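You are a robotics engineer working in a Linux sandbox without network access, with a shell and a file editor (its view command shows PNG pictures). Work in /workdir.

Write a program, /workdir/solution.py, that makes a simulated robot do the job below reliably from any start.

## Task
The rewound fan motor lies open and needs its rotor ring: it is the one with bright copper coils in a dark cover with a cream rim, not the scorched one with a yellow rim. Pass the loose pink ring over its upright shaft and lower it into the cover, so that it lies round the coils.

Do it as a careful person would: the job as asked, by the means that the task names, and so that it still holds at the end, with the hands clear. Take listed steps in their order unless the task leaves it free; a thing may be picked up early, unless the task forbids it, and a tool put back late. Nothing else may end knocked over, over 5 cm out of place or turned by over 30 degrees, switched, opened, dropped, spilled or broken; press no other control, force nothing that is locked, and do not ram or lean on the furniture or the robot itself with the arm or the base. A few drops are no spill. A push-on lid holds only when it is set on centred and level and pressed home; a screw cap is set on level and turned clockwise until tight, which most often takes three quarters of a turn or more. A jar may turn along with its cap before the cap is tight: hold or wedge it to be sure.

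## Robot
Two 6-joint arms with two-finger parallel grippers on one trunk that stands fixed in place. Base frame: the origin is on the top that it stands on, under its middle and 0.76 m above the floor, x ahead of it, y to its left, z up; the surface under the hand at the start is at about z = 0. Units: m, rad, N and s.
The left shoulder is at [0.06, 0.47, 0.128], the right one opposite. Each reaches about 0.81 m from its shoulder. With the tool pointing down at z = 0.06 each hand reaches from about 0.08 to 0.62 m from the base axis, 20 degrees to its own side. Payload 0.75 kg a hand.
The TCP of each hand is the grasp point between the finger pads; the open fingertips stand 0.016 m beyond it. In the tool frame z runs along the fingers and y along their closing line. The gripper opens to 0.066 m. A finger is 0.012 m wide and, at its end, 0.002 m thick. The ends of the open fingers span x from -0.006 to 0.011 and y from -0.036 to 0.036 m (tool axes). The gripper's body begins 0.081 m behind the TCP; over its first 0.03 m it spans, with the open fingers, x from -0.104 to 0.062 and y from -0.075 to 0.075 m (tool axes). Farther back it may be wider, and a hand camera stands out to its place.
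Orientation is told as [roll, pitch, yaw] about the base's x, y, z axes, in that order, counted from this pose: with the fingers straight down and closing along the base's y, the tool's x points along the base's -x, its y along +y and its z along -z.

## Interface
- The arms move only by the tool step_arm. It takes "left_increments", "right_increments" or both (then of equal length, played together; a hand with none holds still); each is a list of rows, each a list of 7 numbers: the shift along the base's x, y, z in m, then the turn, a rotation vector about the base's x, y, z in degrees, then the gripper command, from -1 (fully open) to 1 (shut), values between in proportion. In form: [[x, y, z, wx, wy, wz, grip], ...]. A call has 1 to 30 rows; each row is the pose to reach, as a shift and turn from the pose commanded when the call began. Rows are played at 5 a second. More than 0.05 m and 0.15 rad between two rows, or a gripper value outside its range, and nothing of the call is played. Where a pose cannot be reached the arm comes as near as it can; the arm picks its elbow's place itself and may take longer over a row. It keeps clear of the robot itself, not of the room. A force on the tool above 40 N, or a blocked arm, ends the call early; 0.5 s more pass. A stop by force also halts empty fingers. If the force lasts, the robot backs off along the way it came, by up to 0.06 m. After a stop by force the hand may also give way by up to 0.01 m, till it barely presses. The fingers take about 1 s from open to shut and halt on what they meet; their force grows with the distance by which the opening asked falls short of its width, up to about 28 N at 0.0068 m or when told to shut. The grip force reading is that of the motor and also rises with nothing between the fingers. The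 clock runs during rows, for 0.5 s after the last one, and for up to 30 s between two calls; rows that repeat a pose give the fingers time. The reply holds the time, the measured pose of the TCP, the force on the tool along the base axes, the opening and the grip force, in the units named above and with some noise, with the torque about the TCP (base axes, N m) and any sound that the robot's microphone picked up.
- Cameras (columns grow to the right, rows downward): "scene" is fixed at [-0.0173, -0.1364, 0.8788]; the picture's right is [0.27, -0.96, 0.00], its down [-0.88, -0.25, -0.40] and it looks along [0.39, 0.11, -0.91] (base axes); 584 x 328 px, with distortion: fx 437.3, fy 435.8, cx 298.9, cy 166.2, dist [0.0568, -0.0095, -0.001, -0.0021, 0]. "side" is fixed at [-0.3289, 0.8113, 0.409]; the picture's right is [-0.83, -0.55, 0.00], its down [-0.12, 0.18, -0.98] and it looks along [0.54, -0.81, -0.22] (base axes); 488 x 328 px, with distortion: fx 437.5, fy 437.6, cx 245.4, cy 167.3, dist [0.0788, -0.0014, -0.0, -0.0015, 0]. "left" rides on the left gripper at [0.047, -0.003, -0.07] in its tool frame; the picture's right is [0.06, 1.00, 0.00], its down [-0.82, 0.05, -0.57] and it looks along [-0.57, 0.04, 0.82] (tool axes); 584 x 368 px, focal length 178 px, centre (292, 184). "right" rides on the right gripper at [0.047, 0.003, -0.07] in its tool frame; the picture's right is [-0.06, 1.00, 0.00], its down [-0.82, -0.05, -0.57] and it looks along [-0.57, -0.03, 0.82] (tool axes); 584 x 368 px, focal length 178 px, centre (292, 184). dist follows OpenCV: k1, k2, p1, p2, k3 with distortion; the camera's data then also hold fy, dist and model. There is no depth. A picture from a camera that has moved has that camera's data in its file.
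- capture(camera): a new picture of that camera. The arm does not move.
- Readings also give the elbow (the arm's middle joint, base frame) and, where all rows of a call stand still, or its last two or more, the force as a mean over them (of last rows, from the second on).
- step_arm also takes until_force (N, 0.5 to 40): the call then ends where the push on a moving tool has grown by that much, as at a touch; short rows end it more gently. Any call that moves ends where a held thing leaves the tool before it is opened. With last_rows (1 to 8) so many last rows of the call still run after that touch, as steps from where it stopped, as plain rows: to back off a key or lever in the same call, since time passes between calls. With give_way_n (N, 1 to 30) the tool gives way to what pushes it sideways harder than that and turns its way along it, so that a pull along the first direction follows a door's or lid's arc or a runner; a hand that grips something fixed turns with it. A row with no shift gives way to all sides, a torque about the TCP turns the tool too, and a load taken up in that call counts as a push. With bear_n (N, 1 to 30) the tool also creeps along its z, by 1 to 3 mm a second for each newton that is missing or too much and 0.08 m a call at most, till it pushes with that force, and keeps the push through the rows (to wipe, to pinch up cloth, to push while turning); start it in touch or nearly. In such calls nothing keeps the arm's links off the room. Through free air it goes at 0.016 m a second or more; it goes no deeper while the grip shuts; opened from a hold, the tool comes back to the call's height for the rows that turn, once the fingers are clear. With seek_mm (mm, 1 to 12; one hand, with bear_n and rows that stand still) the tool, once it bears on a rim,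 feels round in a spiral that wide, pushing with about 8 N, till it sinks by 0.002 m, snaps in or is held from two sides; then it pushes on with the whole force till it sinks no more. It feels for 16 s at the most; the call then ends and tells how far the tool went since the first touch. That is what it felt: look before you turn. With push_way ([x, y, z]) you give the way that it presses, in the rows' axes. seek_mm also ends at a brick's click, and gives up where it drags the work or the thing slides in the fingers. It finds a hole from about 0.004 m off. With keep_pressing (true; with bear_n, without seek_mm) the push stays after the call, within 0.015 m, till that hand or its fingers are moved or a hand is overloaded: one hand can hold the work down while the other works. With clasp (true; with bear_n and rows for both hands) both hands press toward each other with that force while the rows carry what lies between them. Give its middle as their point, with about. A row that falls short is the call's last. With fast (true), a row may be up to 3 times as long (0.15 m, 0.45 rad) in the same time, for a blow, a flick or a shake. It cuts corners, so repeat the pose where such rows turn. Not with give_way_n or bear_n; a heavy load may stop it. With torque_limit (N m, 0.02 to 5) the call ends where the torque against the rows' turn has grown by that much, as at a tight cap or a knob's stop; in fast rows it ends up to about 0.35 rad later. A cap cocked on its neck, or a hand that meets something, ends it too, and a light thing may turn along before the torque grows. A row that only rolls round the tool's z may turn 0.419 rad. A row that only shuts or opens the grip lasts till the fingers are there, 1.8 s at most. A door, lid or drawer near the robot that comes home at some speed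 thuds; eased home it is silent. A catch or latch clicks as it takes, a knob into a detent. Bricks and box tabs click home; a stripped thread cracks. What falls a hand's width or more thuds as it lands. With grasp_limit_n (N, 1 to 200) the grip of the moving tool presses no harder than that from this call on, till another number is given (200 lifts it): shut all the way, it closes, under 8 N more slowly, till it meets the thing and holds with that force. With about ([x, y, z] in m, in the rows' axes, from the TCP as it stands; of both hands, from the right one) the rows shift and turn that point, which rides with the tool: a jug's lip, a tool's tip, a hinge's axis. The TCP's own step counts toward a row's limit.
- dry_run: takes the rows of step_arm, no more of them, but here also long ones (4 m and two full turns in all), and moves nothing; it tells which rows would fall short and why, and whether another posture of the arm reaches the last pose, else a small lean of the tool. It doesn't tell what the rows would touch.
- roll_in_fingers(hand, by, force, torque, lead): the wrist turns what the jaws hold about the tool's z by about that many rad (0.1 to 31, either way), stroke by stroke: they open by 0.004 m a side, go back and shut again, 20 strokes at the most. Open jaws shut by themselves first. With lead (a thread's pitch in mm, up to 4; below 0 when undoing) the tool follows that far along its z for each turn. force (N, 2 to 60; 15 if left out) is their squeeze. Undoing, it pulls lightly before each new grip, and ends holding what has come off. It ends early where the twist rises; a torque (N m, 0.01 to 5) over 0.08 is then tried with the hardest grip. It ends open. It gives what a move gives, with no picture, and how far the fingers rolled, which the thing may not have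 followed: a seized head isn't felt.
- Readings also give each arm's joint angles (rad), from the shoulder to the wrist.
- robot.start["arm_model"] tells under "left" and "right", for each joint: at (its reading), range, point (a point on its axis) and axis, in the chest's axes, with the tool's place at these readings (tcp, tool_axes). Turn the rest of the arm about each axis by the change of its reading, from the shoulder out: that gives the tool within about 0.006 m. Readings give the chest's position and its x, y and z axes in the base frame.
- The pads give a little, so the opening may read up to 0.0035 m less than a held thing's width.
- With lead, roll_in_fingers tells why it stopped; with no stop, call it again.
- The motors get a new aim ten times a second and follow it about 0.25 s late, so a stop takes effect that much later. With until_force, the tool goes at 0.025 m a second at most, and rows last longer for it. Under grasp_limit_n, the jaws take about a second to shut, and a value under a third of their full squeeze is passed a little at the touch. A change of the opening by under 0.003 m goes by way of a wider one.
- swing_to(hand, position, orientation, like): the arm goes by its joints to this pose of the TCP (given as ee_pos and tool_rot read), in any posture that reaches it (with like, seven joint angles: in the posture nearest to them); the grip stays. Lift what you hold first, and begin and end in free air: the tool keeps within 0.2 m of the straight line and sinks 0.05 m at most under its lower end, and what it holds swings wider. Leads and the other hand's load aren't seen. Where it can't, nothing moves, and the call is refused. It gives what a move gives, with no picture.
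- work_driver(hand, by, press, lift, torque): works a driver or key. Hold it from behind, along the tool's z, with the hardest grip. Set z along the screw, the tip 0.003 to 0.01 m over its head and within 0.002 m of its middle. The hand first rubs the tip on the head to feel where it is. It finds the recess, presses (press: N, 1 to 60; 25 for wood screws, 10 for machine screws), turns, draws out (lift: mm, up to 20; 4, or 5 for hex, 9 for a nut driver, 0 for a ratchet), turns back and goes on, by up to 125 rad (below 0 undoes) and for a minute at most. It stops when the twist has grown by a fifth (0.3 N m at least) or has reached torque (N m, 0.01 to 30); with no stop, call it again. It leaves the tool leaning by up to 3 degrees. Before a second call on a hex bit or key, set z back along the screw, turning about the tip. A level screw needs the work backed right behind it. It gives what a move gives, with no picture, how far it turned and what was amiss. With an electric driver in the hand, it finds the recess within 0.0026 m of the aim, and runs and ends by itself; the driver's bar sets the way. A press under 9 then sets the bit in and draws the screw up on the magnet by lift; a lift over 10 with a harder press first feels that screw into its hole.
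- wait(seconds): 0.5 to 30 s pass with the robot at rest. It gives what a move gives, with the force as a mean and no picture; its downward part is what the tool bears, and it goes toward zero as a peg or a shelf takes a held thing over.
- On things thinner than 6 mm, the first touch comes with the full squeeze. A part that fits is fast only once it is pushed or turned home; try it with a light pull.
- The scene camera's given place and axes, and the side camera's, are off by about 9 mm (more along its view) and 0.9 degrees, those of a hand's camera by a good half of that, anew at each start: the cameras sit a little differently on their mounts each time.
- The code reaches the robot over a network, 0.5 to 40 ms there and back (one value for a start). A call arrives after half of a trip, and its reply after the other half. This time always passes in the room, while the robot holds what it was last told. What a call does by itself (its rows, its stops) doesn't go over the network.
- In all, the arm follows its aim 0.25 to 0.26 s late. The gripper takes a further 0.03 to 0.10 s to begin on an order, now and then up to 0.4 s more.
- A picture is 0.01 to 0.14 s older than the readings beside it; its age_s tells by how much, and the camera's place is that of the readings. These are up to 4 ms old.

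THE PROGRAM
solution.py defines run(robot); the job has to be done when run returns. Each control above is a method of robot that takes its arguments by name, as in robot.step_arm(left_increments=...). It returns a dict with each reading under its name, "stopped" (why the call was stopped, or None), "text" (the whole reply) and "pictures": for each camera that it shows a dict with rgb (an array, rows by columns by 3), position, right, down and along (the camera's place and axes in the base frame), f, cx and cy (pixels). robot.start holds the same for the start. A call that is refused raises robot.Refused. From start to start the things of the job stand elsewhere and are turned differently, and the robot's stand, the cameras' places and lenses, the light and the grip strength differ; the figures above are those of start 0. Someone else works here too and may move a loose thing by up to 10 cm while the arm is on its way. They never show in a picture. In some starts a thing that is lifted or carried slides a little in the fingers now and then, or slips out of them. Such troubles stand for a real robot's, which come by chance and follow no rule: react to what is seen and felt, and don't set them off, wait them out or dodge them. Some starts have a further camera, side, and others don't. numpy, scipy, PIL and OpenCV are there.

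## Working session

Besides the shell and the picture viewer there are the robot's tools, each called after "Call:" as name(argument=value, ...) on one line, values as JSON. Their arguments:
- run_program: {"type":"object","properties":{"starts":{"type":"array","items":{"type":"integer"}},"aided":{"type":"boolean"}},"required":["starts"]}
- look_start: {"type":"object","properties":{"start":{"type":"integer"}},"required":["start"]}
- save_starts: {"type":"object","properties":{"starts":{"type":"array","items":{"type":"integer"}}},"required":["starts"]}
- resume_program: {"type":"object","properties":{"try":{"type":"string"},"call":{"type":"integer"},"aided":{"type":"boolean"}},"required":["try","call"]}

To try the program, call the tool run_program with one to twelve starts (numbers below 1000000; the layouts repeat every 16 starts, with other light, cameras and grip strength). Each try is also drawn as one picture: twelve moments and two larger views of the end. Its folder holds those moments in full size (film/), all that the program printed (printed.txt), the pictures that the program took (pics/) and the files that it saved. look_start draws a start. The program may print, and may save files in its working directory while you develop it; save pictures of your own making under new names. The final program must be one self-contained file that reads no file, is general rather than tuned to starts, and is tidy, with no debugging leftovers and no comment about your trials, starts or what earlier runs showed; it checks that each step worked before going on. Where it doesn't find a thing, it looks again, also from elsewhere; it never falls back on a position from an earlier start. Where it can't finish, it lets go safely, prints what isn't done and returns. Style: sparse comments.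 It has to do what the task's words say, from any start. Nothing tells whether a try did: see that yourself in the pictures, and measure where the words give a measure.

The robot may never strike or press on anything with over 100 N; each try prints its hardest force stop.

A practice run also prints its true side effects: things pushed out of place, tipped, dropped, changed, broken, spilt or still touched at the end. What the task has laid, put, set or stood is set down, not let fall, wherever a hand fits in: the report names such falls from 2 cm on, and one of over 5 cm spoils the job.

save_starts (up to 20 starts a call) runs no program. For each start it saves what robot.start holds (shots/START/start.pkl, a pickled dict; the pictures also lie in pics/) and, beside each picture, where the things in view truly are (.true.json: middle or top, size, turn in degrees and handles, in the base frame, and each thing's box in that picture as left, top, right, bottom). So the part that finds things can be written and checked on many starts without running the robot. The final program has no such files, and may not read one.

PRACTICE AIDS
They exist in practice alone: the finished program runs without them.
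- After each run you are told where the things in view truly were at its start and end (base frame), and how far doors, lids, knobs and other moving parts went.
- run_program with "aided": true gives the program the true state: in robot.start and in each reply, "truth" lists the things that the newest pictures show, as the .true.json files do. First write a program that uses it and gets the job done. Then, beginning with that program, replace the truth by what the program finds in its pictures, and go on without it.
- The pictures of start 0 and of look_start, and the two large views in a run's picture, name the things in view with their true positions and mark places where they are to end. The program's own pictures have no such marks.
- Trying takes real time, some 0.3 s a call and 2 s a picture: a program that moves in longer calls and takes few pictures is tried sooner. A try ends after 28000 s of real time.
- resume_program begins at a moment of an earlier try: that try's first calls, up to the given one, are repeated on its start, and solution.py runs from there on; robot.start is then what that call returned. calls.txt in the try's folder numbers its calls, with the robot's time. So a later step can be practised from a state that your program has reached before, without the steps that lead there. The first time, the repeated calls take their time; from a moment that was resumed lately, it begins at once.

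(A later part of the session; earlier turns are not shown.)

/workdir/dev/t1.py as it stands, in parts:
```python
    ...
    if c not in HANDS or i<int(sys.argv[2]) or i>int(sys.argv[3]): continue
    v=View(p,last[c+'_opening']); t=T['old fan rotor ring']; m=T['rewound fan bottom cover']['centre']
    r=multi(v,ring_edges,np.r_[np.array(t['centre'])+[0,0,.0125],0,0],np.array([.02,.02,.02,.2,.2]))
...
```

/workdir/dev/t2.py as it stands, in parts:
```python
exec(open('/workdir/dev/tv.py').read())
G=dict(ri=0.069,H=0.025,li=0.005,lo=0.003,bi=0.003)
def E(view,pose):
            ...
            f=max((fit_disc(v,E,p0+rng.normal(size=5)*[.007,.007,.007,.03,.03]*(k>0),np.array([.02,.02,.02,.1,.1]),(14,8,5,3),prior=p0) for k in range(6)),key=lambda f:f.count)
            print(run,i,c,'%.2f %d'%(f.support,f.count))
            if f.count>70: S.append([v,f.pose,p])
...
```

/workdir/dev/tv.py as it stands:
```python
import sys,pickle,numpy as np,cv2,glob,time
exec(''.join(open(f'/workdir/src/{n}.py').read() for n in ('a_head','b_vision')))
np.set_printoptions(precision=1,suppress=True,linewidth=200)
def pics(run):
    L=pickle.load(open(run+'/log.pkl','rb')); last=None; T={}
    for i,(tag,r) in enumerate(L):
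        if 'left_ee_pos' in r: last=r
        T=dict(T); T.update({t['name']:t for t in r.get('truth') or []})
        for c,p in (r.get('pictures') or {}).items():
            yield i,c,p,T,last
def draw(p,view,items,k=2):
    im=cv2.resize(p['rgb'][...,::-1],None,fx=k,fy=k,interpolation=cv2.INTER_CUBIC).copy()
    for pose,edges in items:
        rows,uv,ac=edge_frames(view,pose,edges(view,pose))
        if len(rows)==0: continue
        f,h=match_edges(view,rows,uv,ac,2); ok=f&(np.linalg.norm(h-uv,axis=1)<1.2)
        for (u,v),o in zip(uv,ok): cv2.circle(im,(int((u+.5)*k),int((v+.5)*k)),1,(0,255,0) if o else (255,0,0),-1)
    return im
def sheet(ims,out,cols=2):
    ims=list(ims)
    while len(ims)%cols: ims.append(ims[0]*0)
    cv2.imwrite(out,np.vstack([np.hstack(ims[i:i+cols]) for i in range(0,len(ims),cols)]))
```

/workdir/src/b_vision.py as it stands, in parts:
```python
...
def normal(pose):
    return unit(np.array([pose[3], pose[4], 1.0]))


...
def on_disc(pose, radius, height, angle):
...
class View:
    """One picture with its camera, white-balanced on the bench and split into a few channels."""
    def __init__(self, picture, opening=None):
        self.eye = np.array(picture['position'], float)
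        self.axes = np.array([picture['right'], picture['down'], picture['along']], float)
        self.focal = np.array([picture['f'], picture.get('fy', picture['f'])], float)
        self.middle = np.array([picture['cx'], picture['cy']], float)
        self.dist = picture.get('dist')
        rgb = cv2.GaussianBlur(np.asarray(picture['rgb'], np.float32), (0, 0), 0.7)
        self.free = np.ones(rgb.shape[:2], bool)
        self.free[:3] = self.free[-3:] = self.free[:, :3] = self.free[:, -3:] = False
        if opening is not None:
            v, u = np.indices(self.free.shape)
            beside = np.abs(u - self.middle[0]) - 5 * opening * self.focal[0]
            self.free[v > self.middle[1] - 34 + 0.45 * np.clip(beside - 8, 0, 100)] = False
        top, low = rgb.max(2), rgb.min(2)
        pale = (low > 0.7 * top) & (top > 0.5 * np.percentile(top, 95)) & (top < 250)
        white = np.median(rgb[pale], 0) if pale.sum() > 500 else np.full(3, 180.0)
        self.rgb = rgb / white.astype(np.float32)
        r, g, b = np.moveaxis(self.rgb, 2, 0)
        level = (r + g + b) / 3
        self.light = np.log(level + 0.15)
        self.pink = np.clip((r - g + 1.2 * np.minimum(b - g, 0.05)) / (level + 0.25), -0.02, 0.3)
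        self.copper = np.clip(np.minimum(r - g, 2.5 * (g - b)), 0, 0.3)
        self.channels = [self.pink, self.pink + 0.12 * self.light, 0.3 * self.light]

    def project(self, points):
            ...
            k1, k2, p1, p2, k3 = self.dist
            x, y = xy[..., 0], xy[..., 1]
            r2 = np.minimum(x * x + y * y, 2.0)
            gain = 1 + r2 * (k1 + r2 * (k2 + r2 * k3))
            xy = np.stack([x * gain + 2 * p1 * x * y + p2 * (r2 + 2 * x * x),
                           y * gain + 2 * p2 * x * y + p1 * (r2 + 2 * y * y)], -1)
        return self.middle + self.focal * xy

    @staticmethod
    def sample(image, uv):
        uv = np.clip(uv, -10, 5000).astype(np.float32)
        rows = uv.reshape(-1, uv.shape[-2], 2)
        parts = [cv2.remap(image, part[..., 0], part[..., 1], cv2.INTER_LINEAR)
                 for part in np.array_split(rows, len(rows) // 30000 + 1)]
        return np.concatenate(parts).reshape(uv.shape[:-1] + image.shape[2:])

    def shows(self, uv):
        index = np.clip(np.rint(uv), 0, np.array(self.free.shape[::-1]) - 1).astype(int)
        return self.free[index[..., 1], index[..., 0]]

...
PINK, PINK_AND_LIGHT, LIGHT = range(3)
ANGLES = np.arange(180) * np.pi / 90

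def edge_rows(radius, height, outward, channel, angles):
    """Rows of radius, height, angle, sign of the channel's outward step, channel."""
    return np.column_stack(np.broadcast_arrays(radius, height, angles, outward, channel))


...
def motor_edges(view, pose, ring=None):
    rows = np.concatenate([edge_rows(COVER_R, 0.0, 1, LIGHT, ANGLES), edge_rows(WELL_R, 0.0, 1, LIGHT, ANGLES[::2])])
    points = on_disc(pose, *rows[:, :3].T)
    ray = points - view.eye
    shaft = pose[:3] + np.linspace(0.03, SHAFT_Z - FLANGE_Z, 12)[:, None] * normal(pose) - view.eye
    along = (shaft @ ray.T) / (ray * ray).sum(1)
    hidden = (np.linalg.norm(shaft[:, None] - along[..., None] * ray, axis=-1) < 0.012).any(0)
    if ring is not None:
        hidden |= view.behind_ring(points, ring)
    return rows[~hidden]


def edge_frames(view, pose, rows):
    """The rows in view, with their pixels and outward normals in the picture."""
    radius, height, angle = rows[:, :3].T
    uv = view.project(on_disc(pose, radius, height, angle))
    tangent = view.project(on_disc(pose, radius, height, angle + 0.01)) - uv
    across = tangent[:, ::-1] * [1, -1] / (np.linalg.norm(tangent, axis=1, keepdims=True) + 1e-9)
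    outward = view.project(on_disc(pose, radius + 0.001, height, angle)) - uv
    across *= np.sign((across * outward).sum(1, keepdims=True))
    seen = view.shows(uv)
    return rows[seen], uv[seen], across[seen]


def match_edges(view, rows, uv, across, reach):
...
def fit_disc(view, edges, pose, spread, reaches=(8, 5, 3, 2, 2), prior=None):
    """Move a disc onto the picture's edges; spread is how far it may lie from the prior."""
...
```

View /workdir/dev/m.png

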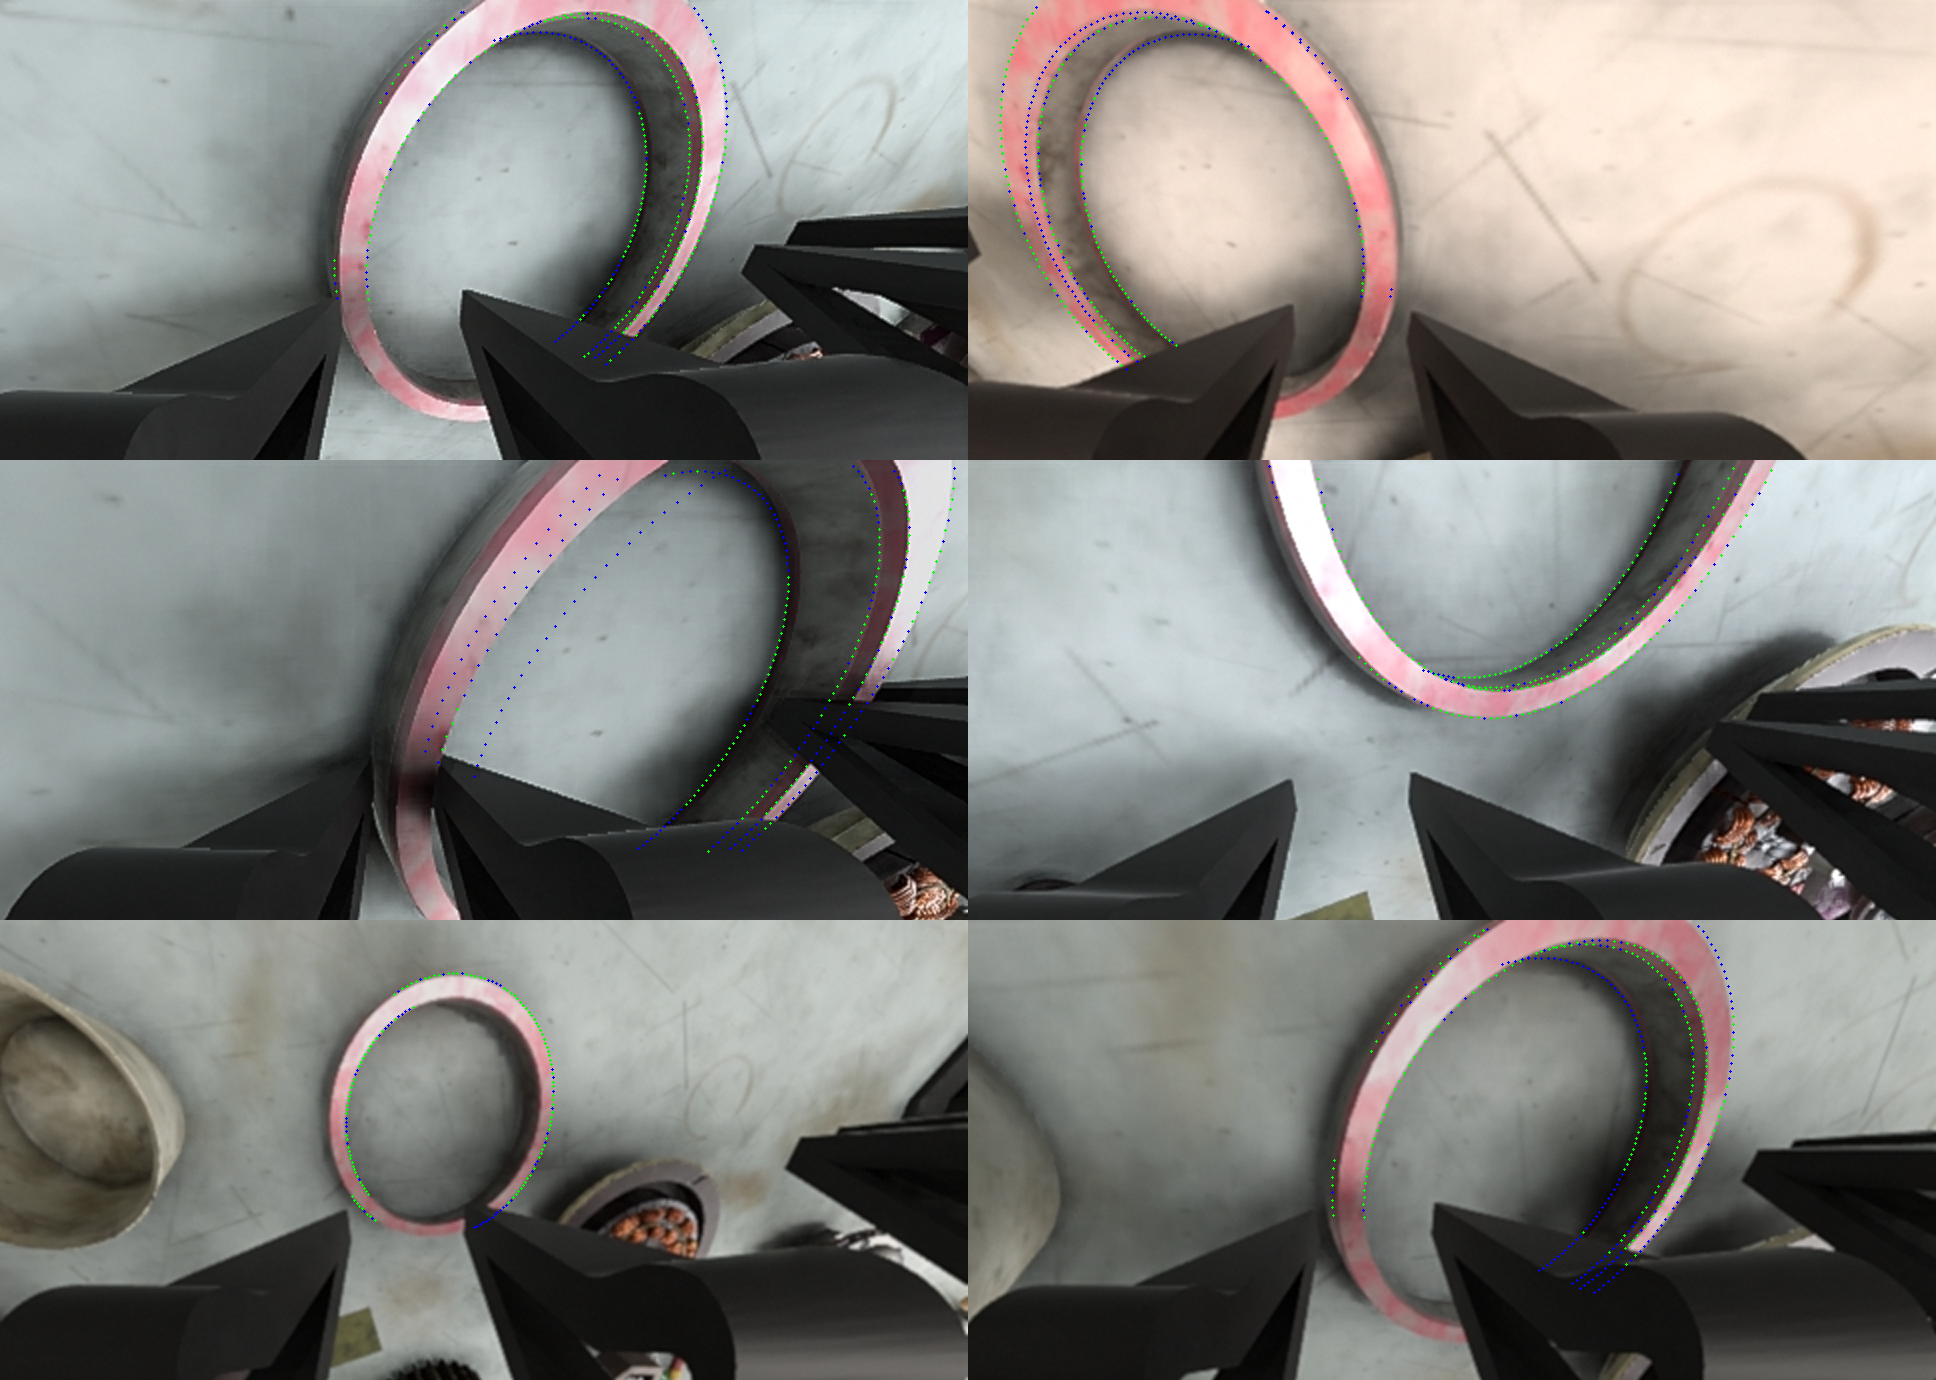

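```bash
cd /workdir; export OMP_NUM_THREADS=1 OPENBLAS_NUM_THREADS=1; python3 - <<'E'
s=open('src/b_vision.py').read()
s=s.replace("ANGLES = np.arange(180) * np.pi / 90","ANGLES = np.arange(360) * np.pi / 180")
s=s.replace("""    across = tangent[:, ::-1] * [1, -1] / (np.linalg.norm(tangent, axis=1, keepdims=True) + 1e-9)
""","""    length = np.linalg.norm(tangent, axis=1) + 1e-9
    across = tangent[:, ::-1] * [1, -1] / length[:, None]
""")
s=s.replace("""    seen = view.shows(uv)
""","""    spaced = np.diff(np.floor(np.cumsum(np.minimum(0.7 * length, 1))), prepend=0) > 0
    seen = view.shows(uv) & spaced
""")
s=s.replace("edge_rows(WELL_R, 0.0, 1, LIGHT, ANGLES[::2])","edge_rows(WELL_R, 0.0, 1, LIGHT, ANGLES)")
s=s.replace("""    @staticmethod
    def sample""","""    def rays(self, uv):
        xy = (uv - self.middle) / self.focal
        if self.dist is not None:
            xy = cv2.undistortPoints(xy[:, None], np.eye(3), np.array(self.dist, float))[:, 0]
        return np.column_stack([xy, np.ones(len(xy))]) @ self.axes

    @staticmethod
    def sample""")
s+='''def pink_rays(view):
    v, u = np.nonzero((view.pink > 0.12) & (view.rgb[..., 0] > 0.35) & view.free)
    return view.rays(np.column_stack([u, v]).astype(float)) if len(u) else np.zeros((0, 3))


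def fit_band(view, pose, spread):
    """Draw a ring onto the pink pixels near it; this reaches farther than the edges do."""
    rays, prior = pink_rays(view), np.array(pose, float)

    def off_band(p, rays):
        n = normal(p)
        reach = ((p[:3] - view.eye) @ n - 0.001) / np.minimum(rays @ n, -0.05)
        return np.linalg.norm(view.eye + reach[:, None] * rays - p[:3], axis=1) - RING_MID, reach

    pose = prior
    for soft in (0.012, 0.006, 0.004):
        off, reach = off_band(pose, rays)
        near = np.abs(off) < 4 * soft
        if near.sum() < 40:
            break
        area = reach[near] ** 2
        chosen = rays[near][np.searchsorted(np.cumsum(area), np.linspace(0, 0.999 * area.sum(), 400))]

        def cost(p):
            miss = off_band(p, chosen)[0] / soft
            return np.concatenate([np.sign(miss) * np.sqrt(np.log1p(miss ** 2)), (p - prior) / spread])

        pose = least_squares(cost, pose, x_scale=[1e-3] * 3 + [1e-2] * 2, max_nfev=20).x
    return pose


'''
open('src/b_vision.py','w').write(s)
s=open('dev/t2.py').read()
a=s.index("            f=max("); b=s.index("            print(run")
s=s[:a]+"            sp=np.array([.02,.02,.01,.06,.06]); p1=fit_band(v,p0,sp); f=fit_disc(v,E,p1,sp,(8,5,3,2),prior=p0)\n"+s[b:]
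s=s.replace("lo=0.003","lo=0.005").replace("print(run,i,c,'%.2f %d'%(f.support,f.count))","print(run,i,c,'%.2f %d'%(f.support,f.count),(p1-p0)*1e3,(f.pose-p0)*1e3)")
open('dev/t2.py','w').write(s)
E
time python3 dev/t2.py
```

```text
016_start2 17 right 0.39 184 [  2.9  -1.7 -12.3  20.  -42.3] [ 0.3 -1.  -9.2 -6.8 -9.5]
016_start2 18 left 0.31 147 [ 5.  -2.8 -7.   6.4 57.8] [  1.1  -7.1 -10.1 -64.   54.4]
016_start2 22 right 0.24 132 [  4.3  -1.8 -10.   -7.5 -15. ] [  2.4   2.7 -12.1 -12.8 -29.7]
013_start9 5 right 0.52 200 [   5.2  -32.7   25.4 -227.6   89.8] [  7.    7.8 -11.7  29.6 -10.8]
011_start6 2 right 0.71 96 [ -5.4  14.1  -5.7  10.7 -79.8] [ -5.1  13.8  -2.6  -6.  -35.1]
011_start6 5 right 0.34 167 [  0.2   7.6  -3.1  30.3 -43.2] [ -4.7  10.5  -5.3 -26.1 -55.4]
011_start6 10 left 0.03 7 [-16.9  22.1  58.  127.5 -78.1] [ 16.6 -18.9  24.  -24.7  15.5]
011_start6 12 right 0.27 135 [  2.6   7.8  -7.2  83.8 -30.4] [ -4.2  10.8  -7.6  -6.6 -61.9]
011_start1 2 right 0.80 115 [  0.8   1.6  -9.   85.6 -70.5] [ -1.5   1.1  -5.7 -26.9 -31. ]
011_start1 5 right 0.63 298 [  -5.1  -30.7   18.4 -112.    98.5] [ -4.1   4.9 -11.2   0.3 -30.3]
011_start1 10 left 0.27 120 [ -5.3   0.8  -0.   18.3 126.7] [-10.   -3.1   4.6 -39.1  41.2]
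011_start1 12 right 0.26 126 [  1.4   1.4 -10.4  91.5 -39.7] [ -4.2   3.5  -9.9  11.8 -66.3]
010_start3 6 right 0.46 152 [ -9.8   4.8   3.6 -69.7 -25.5] [-10.4   5.8   3.4 -61.1 -90. ]
010_start4 6 right 0.35 182 [   0.2  -10.5   -2.6    4.  -145.7] [ -2.7  -6.7   1.7 -66.3 -63.8]
010_start7 6 right 0.00 0 [-35.9 -62.7  84.9 157.2 100.4] [-35.9 -62.7  84.9 157.2 100.4]
{'ri': 69.74, 'H': 24.74, 'li': -6722818444.83, 'lo': 4.76, 'bi': 3.0} 0.26622608575406004
{'ri': 70.43, 'H': 24.6, 'li': 4356390853321.42, 'lo': 7.02, 'bi': 3.0} 0.27784184998625405
{'ri': 70.81, 'H': 24.6, 'li': -6552011843411521.0, 'lo': 7.71, 'bi': 3.0} 0.23274168828238315
{'ri': 71.13, 'H': 24.5, 'li': -1.1138420133799584e+17, 'lo': 7.95, 'bi': 3.0} 0.2160159321454063
real	0m13.001s
user	0m12.730s
sys	0m0.228s
```

View /workdir/dev/m.png

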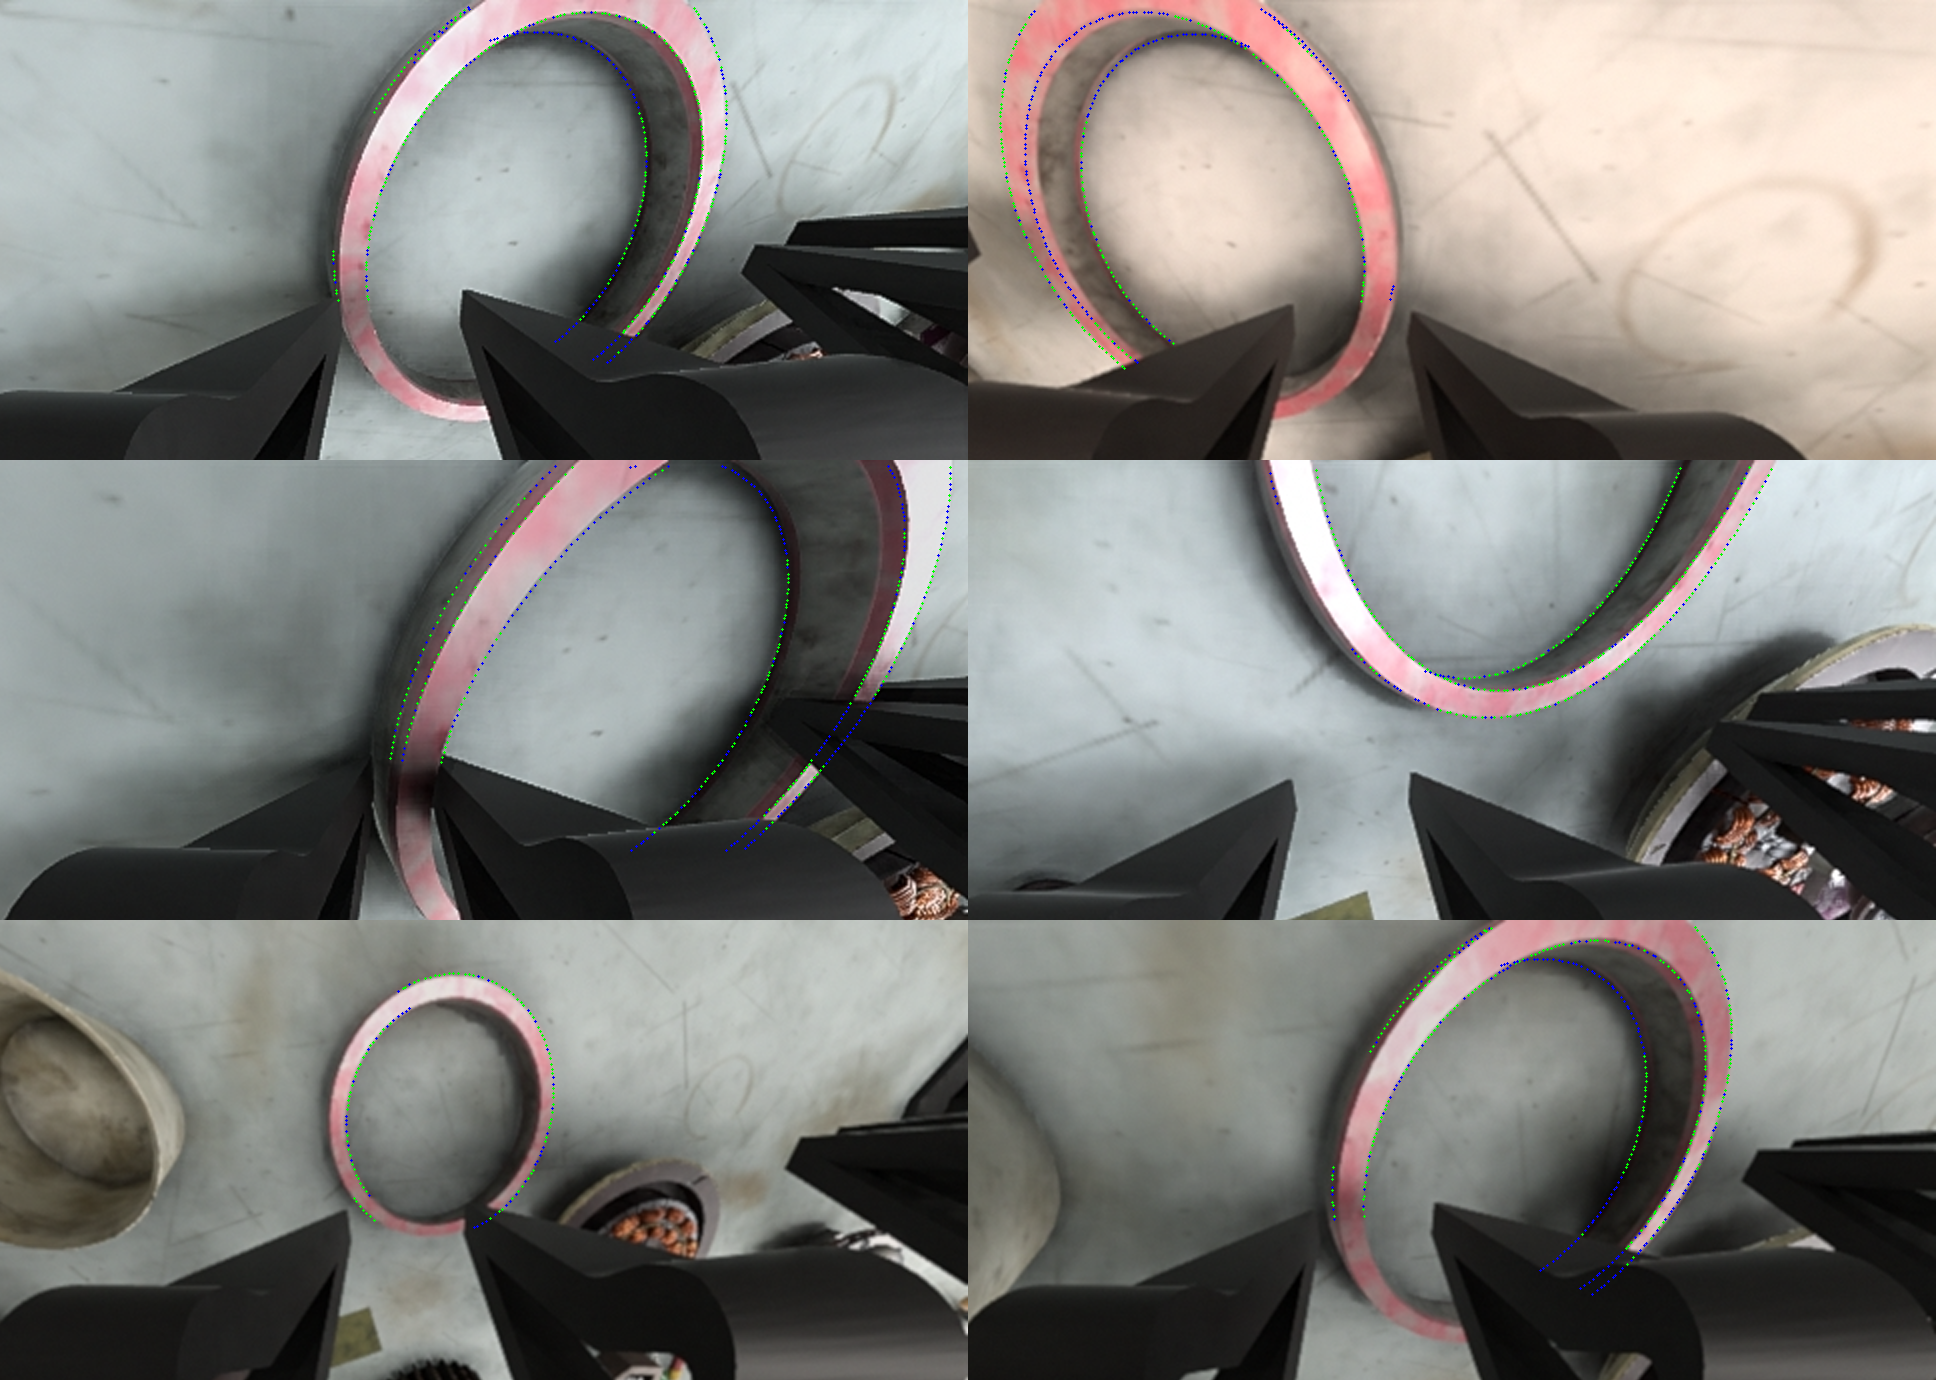

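```bash
cd /workdir; python3 - <<'E'
import cv2,numpy as np
def crop(f,x,y,w,h,k): 
    im=cv2.imread(f)[y:y+h,x:x+w]; im=(255*(im/255.)**0.7).astype(np.uint8); return cv2.resize(im,None,fx=k,fy=k,interpolation=cv2.INTER_CUBIC)
a=crop('runs/016_start2/pics/025_right.png',270,0,300,200,3)
b=crop('runs/016_start2/pics/007_right.png',130,50,300,200,3)
c=crop('runs/013_start9/pics/021_left.png',0,0,330,220,900/330)[:600,:900]
d=crop('runs/013_start9/pics/020_right.png',270,0,300,200,3)
cv2.imwrite('dev/m.png',np.vstack([np.hstack([a,b]),np.hstack([c,d])]))
E
```

```text
(no output)
```

View /workdir/dev/m.png

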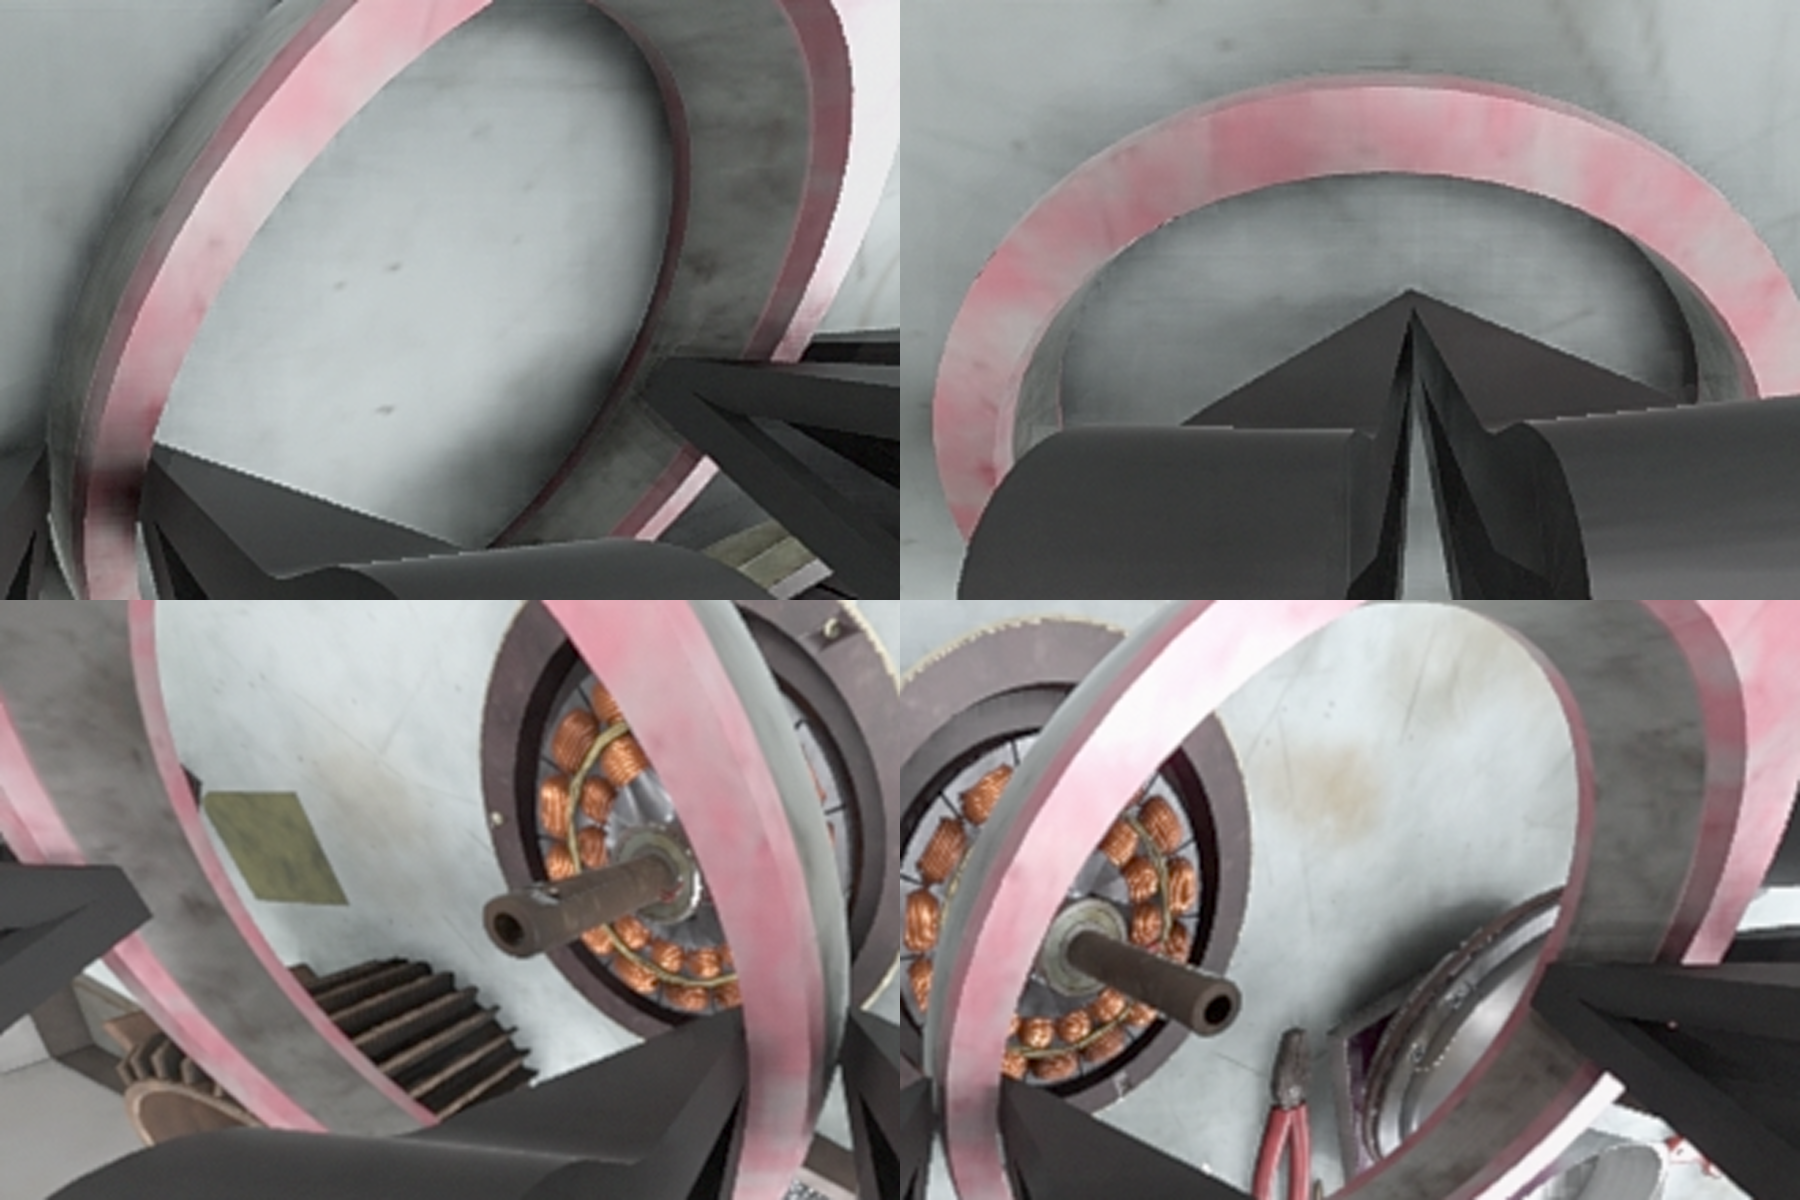

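```bash
cd /workdir; export OMP_NUM_THREADS=1 OPENBLAS_NUM_THREADS=1; cat > dev/t3.py <<'E'
exec(open('/workdir/dev/tv.py').read())
ims=[]
for run,ids in (('015_start2',(18,25,37)),('013_start9',(5,30,31)),('011_start6',(10,12)),('010_start7',(6,))):
    for i,c,p,T,last in pics('runs/'+run):
        if i in ids and c in HANDS:
            v=View(p,last[c+'_opening']); a=np.clip(v.rgb[...,::-1]*190,0,255).astype(np.uint8)
            b=cv2.applyColorMap(np.clip(v.pink/0.3*255,0,255).astype(np.uint8),cv2.COLORMAP_JET); b[~v.free]//=3
            ims.append(np.hstack([a,b])[:230])
sheet(ims,'dev/m.png',2)
E
python3 dev/t3.py
```

```text
(no output)
```

View /workdir/dev/m.png

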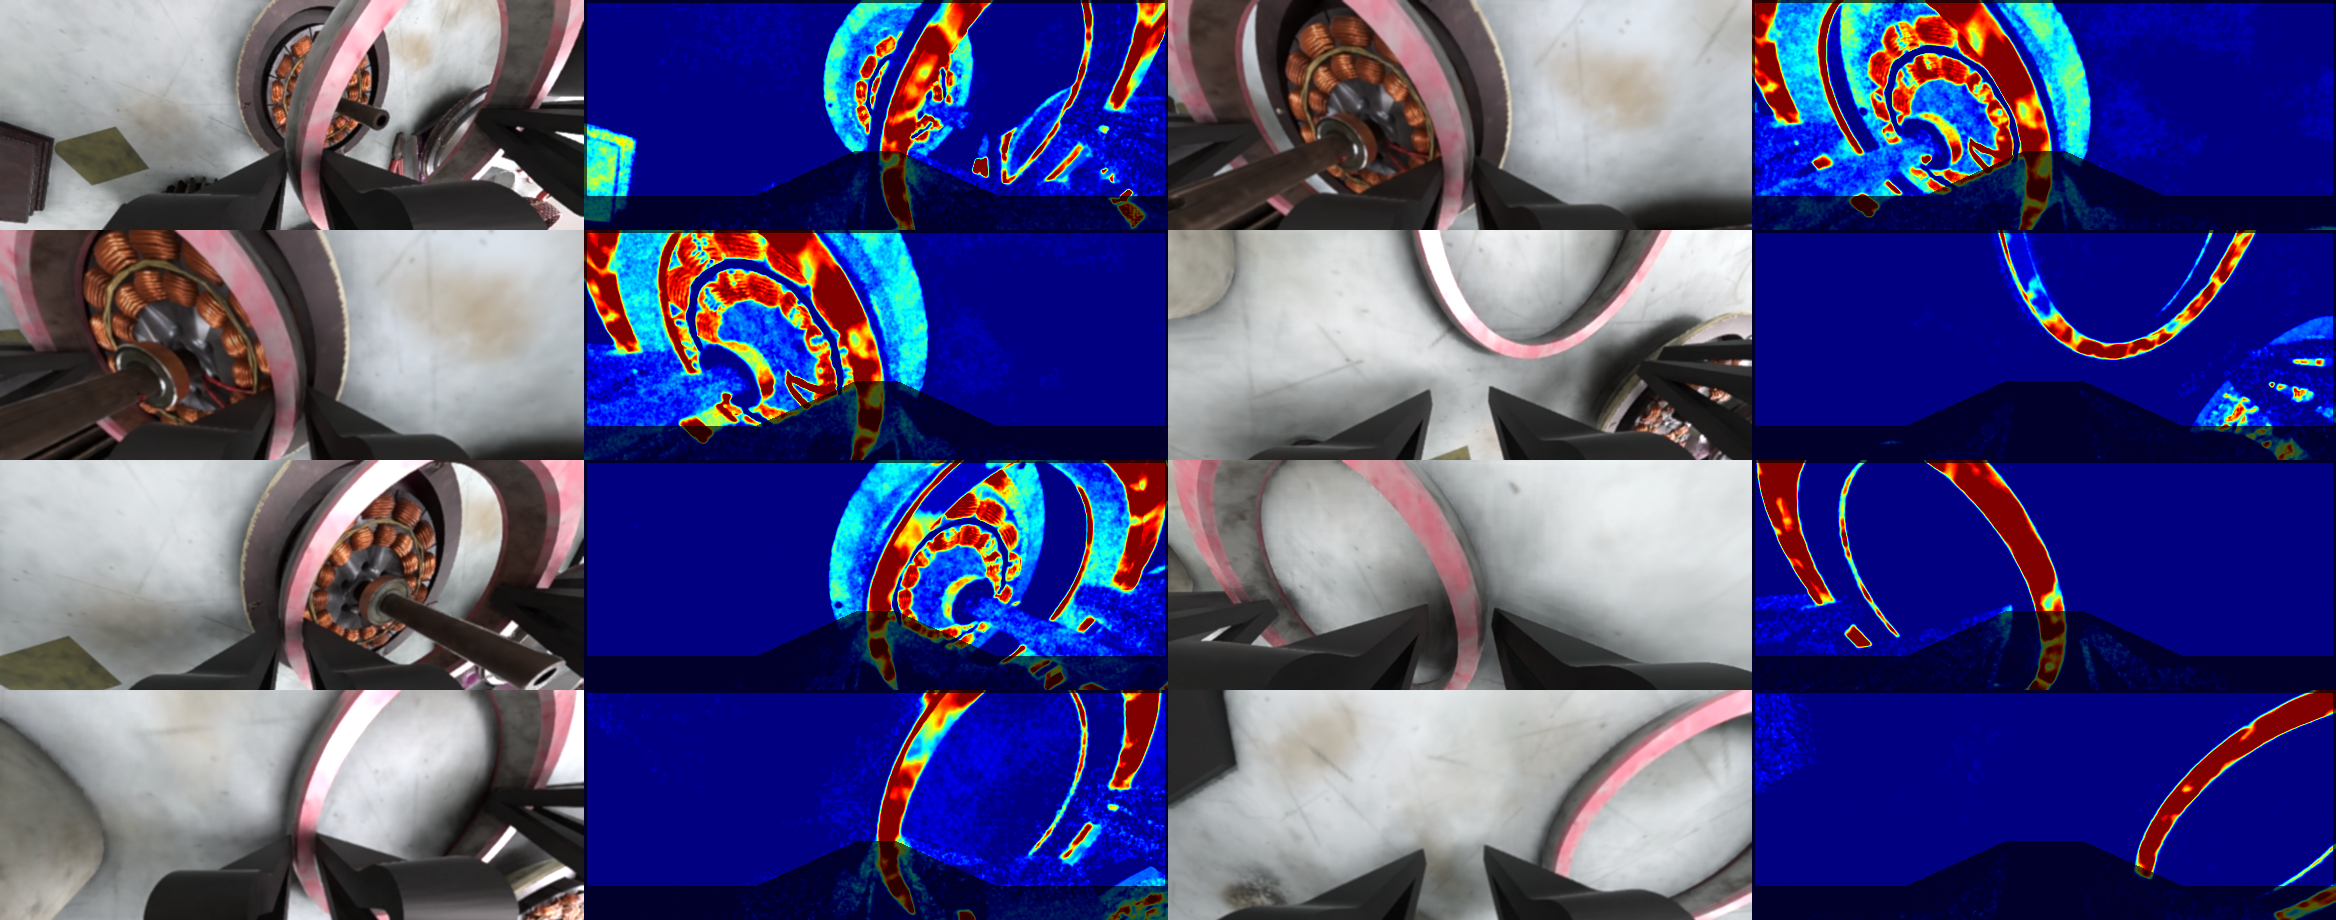

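```bash
cd /workdir; export OMP_NUM_THREADS=1 OPENBLAS_NUM_THREADS=1; python3 - <<'E'
s=open('src/b_vision.py').read()
s=s.replace("np.clip((r - g + 1.2 * np.minimum(b - g, 0.05)) / (level + 0.25), -0.02, 0.3)","np.clip((r - g + 4 * np.minimum(b - g, 0)) / (level + 0.25), 0, 0.3)")
s=s.replace("(view.pink > 0.12) & (view.rgb[..., 0] > 0.35)","(view.pink > 0.14) & (view.rgb[..., 0] > 0.55)")
open('src/b_vision.py','w').write(s)
E
cat > dev/t2.py <<'E'
exec(open('/workdir/dev/tv.py').read())
# name: [r,z]
G=np.array([[.0705,0],[.0795,0],[.0695,-.004],[.0805,-.004],[.0695,-.021],[.0702,-.025]]); NM='Tin Tout Lin Lout Btop Bin'.split()
def E(view,pose):
    rows=[]
    for side,T,L in ((1,1,3),(-1,0,2)):
        a=view.project(on_disc(pose,G[T,0],0.0,ANGLES)); b=view.project(on_disc(pose,G[L,0],G[L,1],ANGLES)); o=view.project(on_disc(pose,G[T,0]+side*.001,0.0,ANGLES))-a
        t=view.project(on_disc(pose,G[T,0],0.0,ANGLES+.01))-a; n=t[:,::-1]*[1,-1]/np.linalg.norm(t,axis=1)[:,None]; n*=np.sign((n*o).sum(1))[:,None]
        px=((b-a)*n).sum(1)
        rows+=[edge_rows(*G[T],-side,PINK_AND_LIGHT,ANGLES[px<0]),edge_rows(*G[L],-side,PINK,ANGLES[px>2]),edge_rows(*G[T],-side,LIGHT,ANGLES[px>4])]
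        if side<0: rows+=[edge_rows(*G[4],-1,PINK,ANGLES[px>4]),edge_rows(*G[5],1,PINK,ANGLES[px>4])]
    return np.concatenate(rows)
S=[]
for run,ids in (('016_start2',(17,18,22,24)),('013_start9',(5,11,14,17,19,20)),('011_start6',range(3,18)),('011_start1',range(3,18)),('015_start2',range(3,20)),('010_start3',range(1,8)),('010_start4',range(1,8))):
    for i,c,p,T,last in pics('runs/'+run):
        t=T['old fan rotor ring']
        if c in HANDS and i in ids:
            v=View(p,last[c+'_opening']); p0=np.r_[np.array(t['centre'])+[0,0,.005],0,0]
            sp=np.array([.02,.02,.01,.06,.06]); p1=fit_band(v,p0,sp); f=fit_disc(v,E,p1,sp,(8,5,3,2),prior=p0)
            print(run,i,c,'%.2f %d'%(f.support,f.count),(f.pose-p1)*1e3)
            if f.support>.4 and f.count>120: S.append([v,f.pose,p])
free=[(0,0),(1,0),(2,0),(2,1),(3,1),(4,1),(5,0),(5,1)]
for it in range(5):
    D=[]
    for v,pose,p in S:
        rows,uv,ac=edge_frames(v,pose,E(v,pose)); f,h=match_edges(v,rows,uv,ac,3 if it<2 else 2)
        k=np.argmin(np.abs(rows[:,None,:2]-G).sum(2),1); D.append((k[f],rows[f,2],h[f],ac[f]))
    def geo(x):
        g=G.copy()
        for j,ix in enumerate(free): g[ix]=x[j]
        g[4,0]=g[2,0]; return g
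    n=len(free)
    def res(x):
        g=geo(x)
        return np.concatenate([((v.project(on_disc(x[n+5*j:n+5+5*j],g[k,0],g[k,1],a))-h)*ac).sum(1) for j,((v,_,_),(k,a,h,ac)) in enumerate(zip(S,D))])
    x=least_squares(res,np.r_[[G[ix] for ix in free],np.concatenate([s[1] for s in S])],loss='cauchy',f_scale=.6,x_scale='jac',max_nfev=8).x
    print(np.median(np.abs(res(x)))); G=geo(x); print(dict(zip(NM,(G*1e3).round(2).tolist())))
    for k,s in enumerate(S): s[1]=x[n+5*k:n+5+5*k]
sheet([draw(p,v,[(pose,E)])[:420,200:] for v,pose,p in S[::len(S)//6][:6]],'dev/m.png')
E
time python3 dev/t2.py
```

```text
016_start2 17 right 0.70 358 [ -3.    1.7   0.5 -14.6  30.4]
016_start2 18 left 0.57 282 [ -2.9  -2.3   1.7 -31.3 -33.4]
016_start2 22 right 0.54 316 [ -4.2   7.8  -6.   30.9 -29.5]
016_start2 24 right 0.52 325 [ -3.6   5.4  -3.   22.1 -17.2]
013_start9 5 right 0.76 252 [  1.2  17.6 -16.4 130.9 -46.9]
013_start9 17 right 0.08 44 [ -40.8   36.9  -66.  -158.1 -115.2]
011_start6 5 right 0.61 327 [ -5.    2.8  -5.  -12.3 -29.2]
011_start6 10 left 0.43 244 [  -2.4  -22.    -7.9 -116.5  -31.6]
011_start6 12 right 0.41 243 [ -5.8   2.6  -1.6 -39.2 -11.2]
011_start6 14 right 0.45 267 [ -2.3  -0.    4.8 -72.5  28.4]
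011_start6 16 left 0.05 20 [ 23.3  -9.2 -54.  -94.5  90.3]
011_start1 5 right 0.63 283 [  0.3  23.6 -20.9  66.9 -99.1]
011_start1 10 left 0.41 223 [  -6.1   -4.8    5.5  -28.2 -100.5]
011_start1 12 right 0.47 266 [-12.7   6.3  -6.5 -47.  -39.3]
011_start1 14 right 0.26 151 [ -44.5   43.9  -73.5  -71.9 -129.6]
011_start1 16 left 0.05 29 [  23.2  -19.1  -69.7 -148.7  103.7]
015_start2 5 right 0.71 319 [ -4.   -0.1   0.4 -20.5  21.6]
015_start2 10 right 0.42 219 [-14.7   9.6  -9.4  -0.2 -56.6]
015_start2 14 right 0.52 294 [ -6.6   0.3   2.7 -83.6   4.3]
015_start2 16 right 0.06 2 [   2.3   12.9  -62.3    1.2 -156.4]
015_start2 18 right 0.10 46 [  -1.     8.6  -58.4  -33.6 -117.6]
015_start2 19 left 0.04 16 [  6.7  -6.2 -57.3 -92.7 108.9]
010_start3 6 right 0.42 125 [  2.8   3.9  -1.6  27.7 -34.1]
010_start4 6 right 0.66 295 [  -6.9    7.6    5.8 -111.1  150.3]
0.23659368158666794
{'Tin': [70.73, 0.0], 'Tout': [80.01, 0.0], 'Lin': [70.12, -4.47], 'Lout': [80.5, -6.49], 'Btop': [70.12, -21.01], 'Bin': [70.88, -24.58]}
0.22731078266075055
{'Tin': [70.05, 0.0], 'Tout': [79.26, 0.0], 'Lin': [69.59, -4.53], 'Lout': [80.5, -4.07], 'Btop': [69.59, -20.65], 'Bin': [70.36, -24.1]}
0.18557608482015348
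{'Tin': [70.1, 0.0], 'Tout': [79.32, 0.0], 'Lin': [69.7, -4.56], 'Lout': [80.5, -4.28], 'Btop': [69.7, -20.68], 'Bin': [70.47, -24.13]}
0.18215701833945047
{'Tin': [70.14, 0.0], 'Tout': [79.36, 0.0], 'Lin': [69.75, -4.57], 'Lout': [80.5, -4.43], 'Btop': [69.75, -20.71], 'Bin': [70.52, -24.15]}
0.18198224765225057
{'Tin': [70.17, 0.0], 'Tout': [79.39, 0.0], 'Lin': [69.78, -4.57], 'Lout': [80.5, -4.5], 'Btop': [69.78, -20.71], 'Bin': [70.53, -24.14]}
real	0m18.474s
user	0m18.011s
sys	0m0.424s
```

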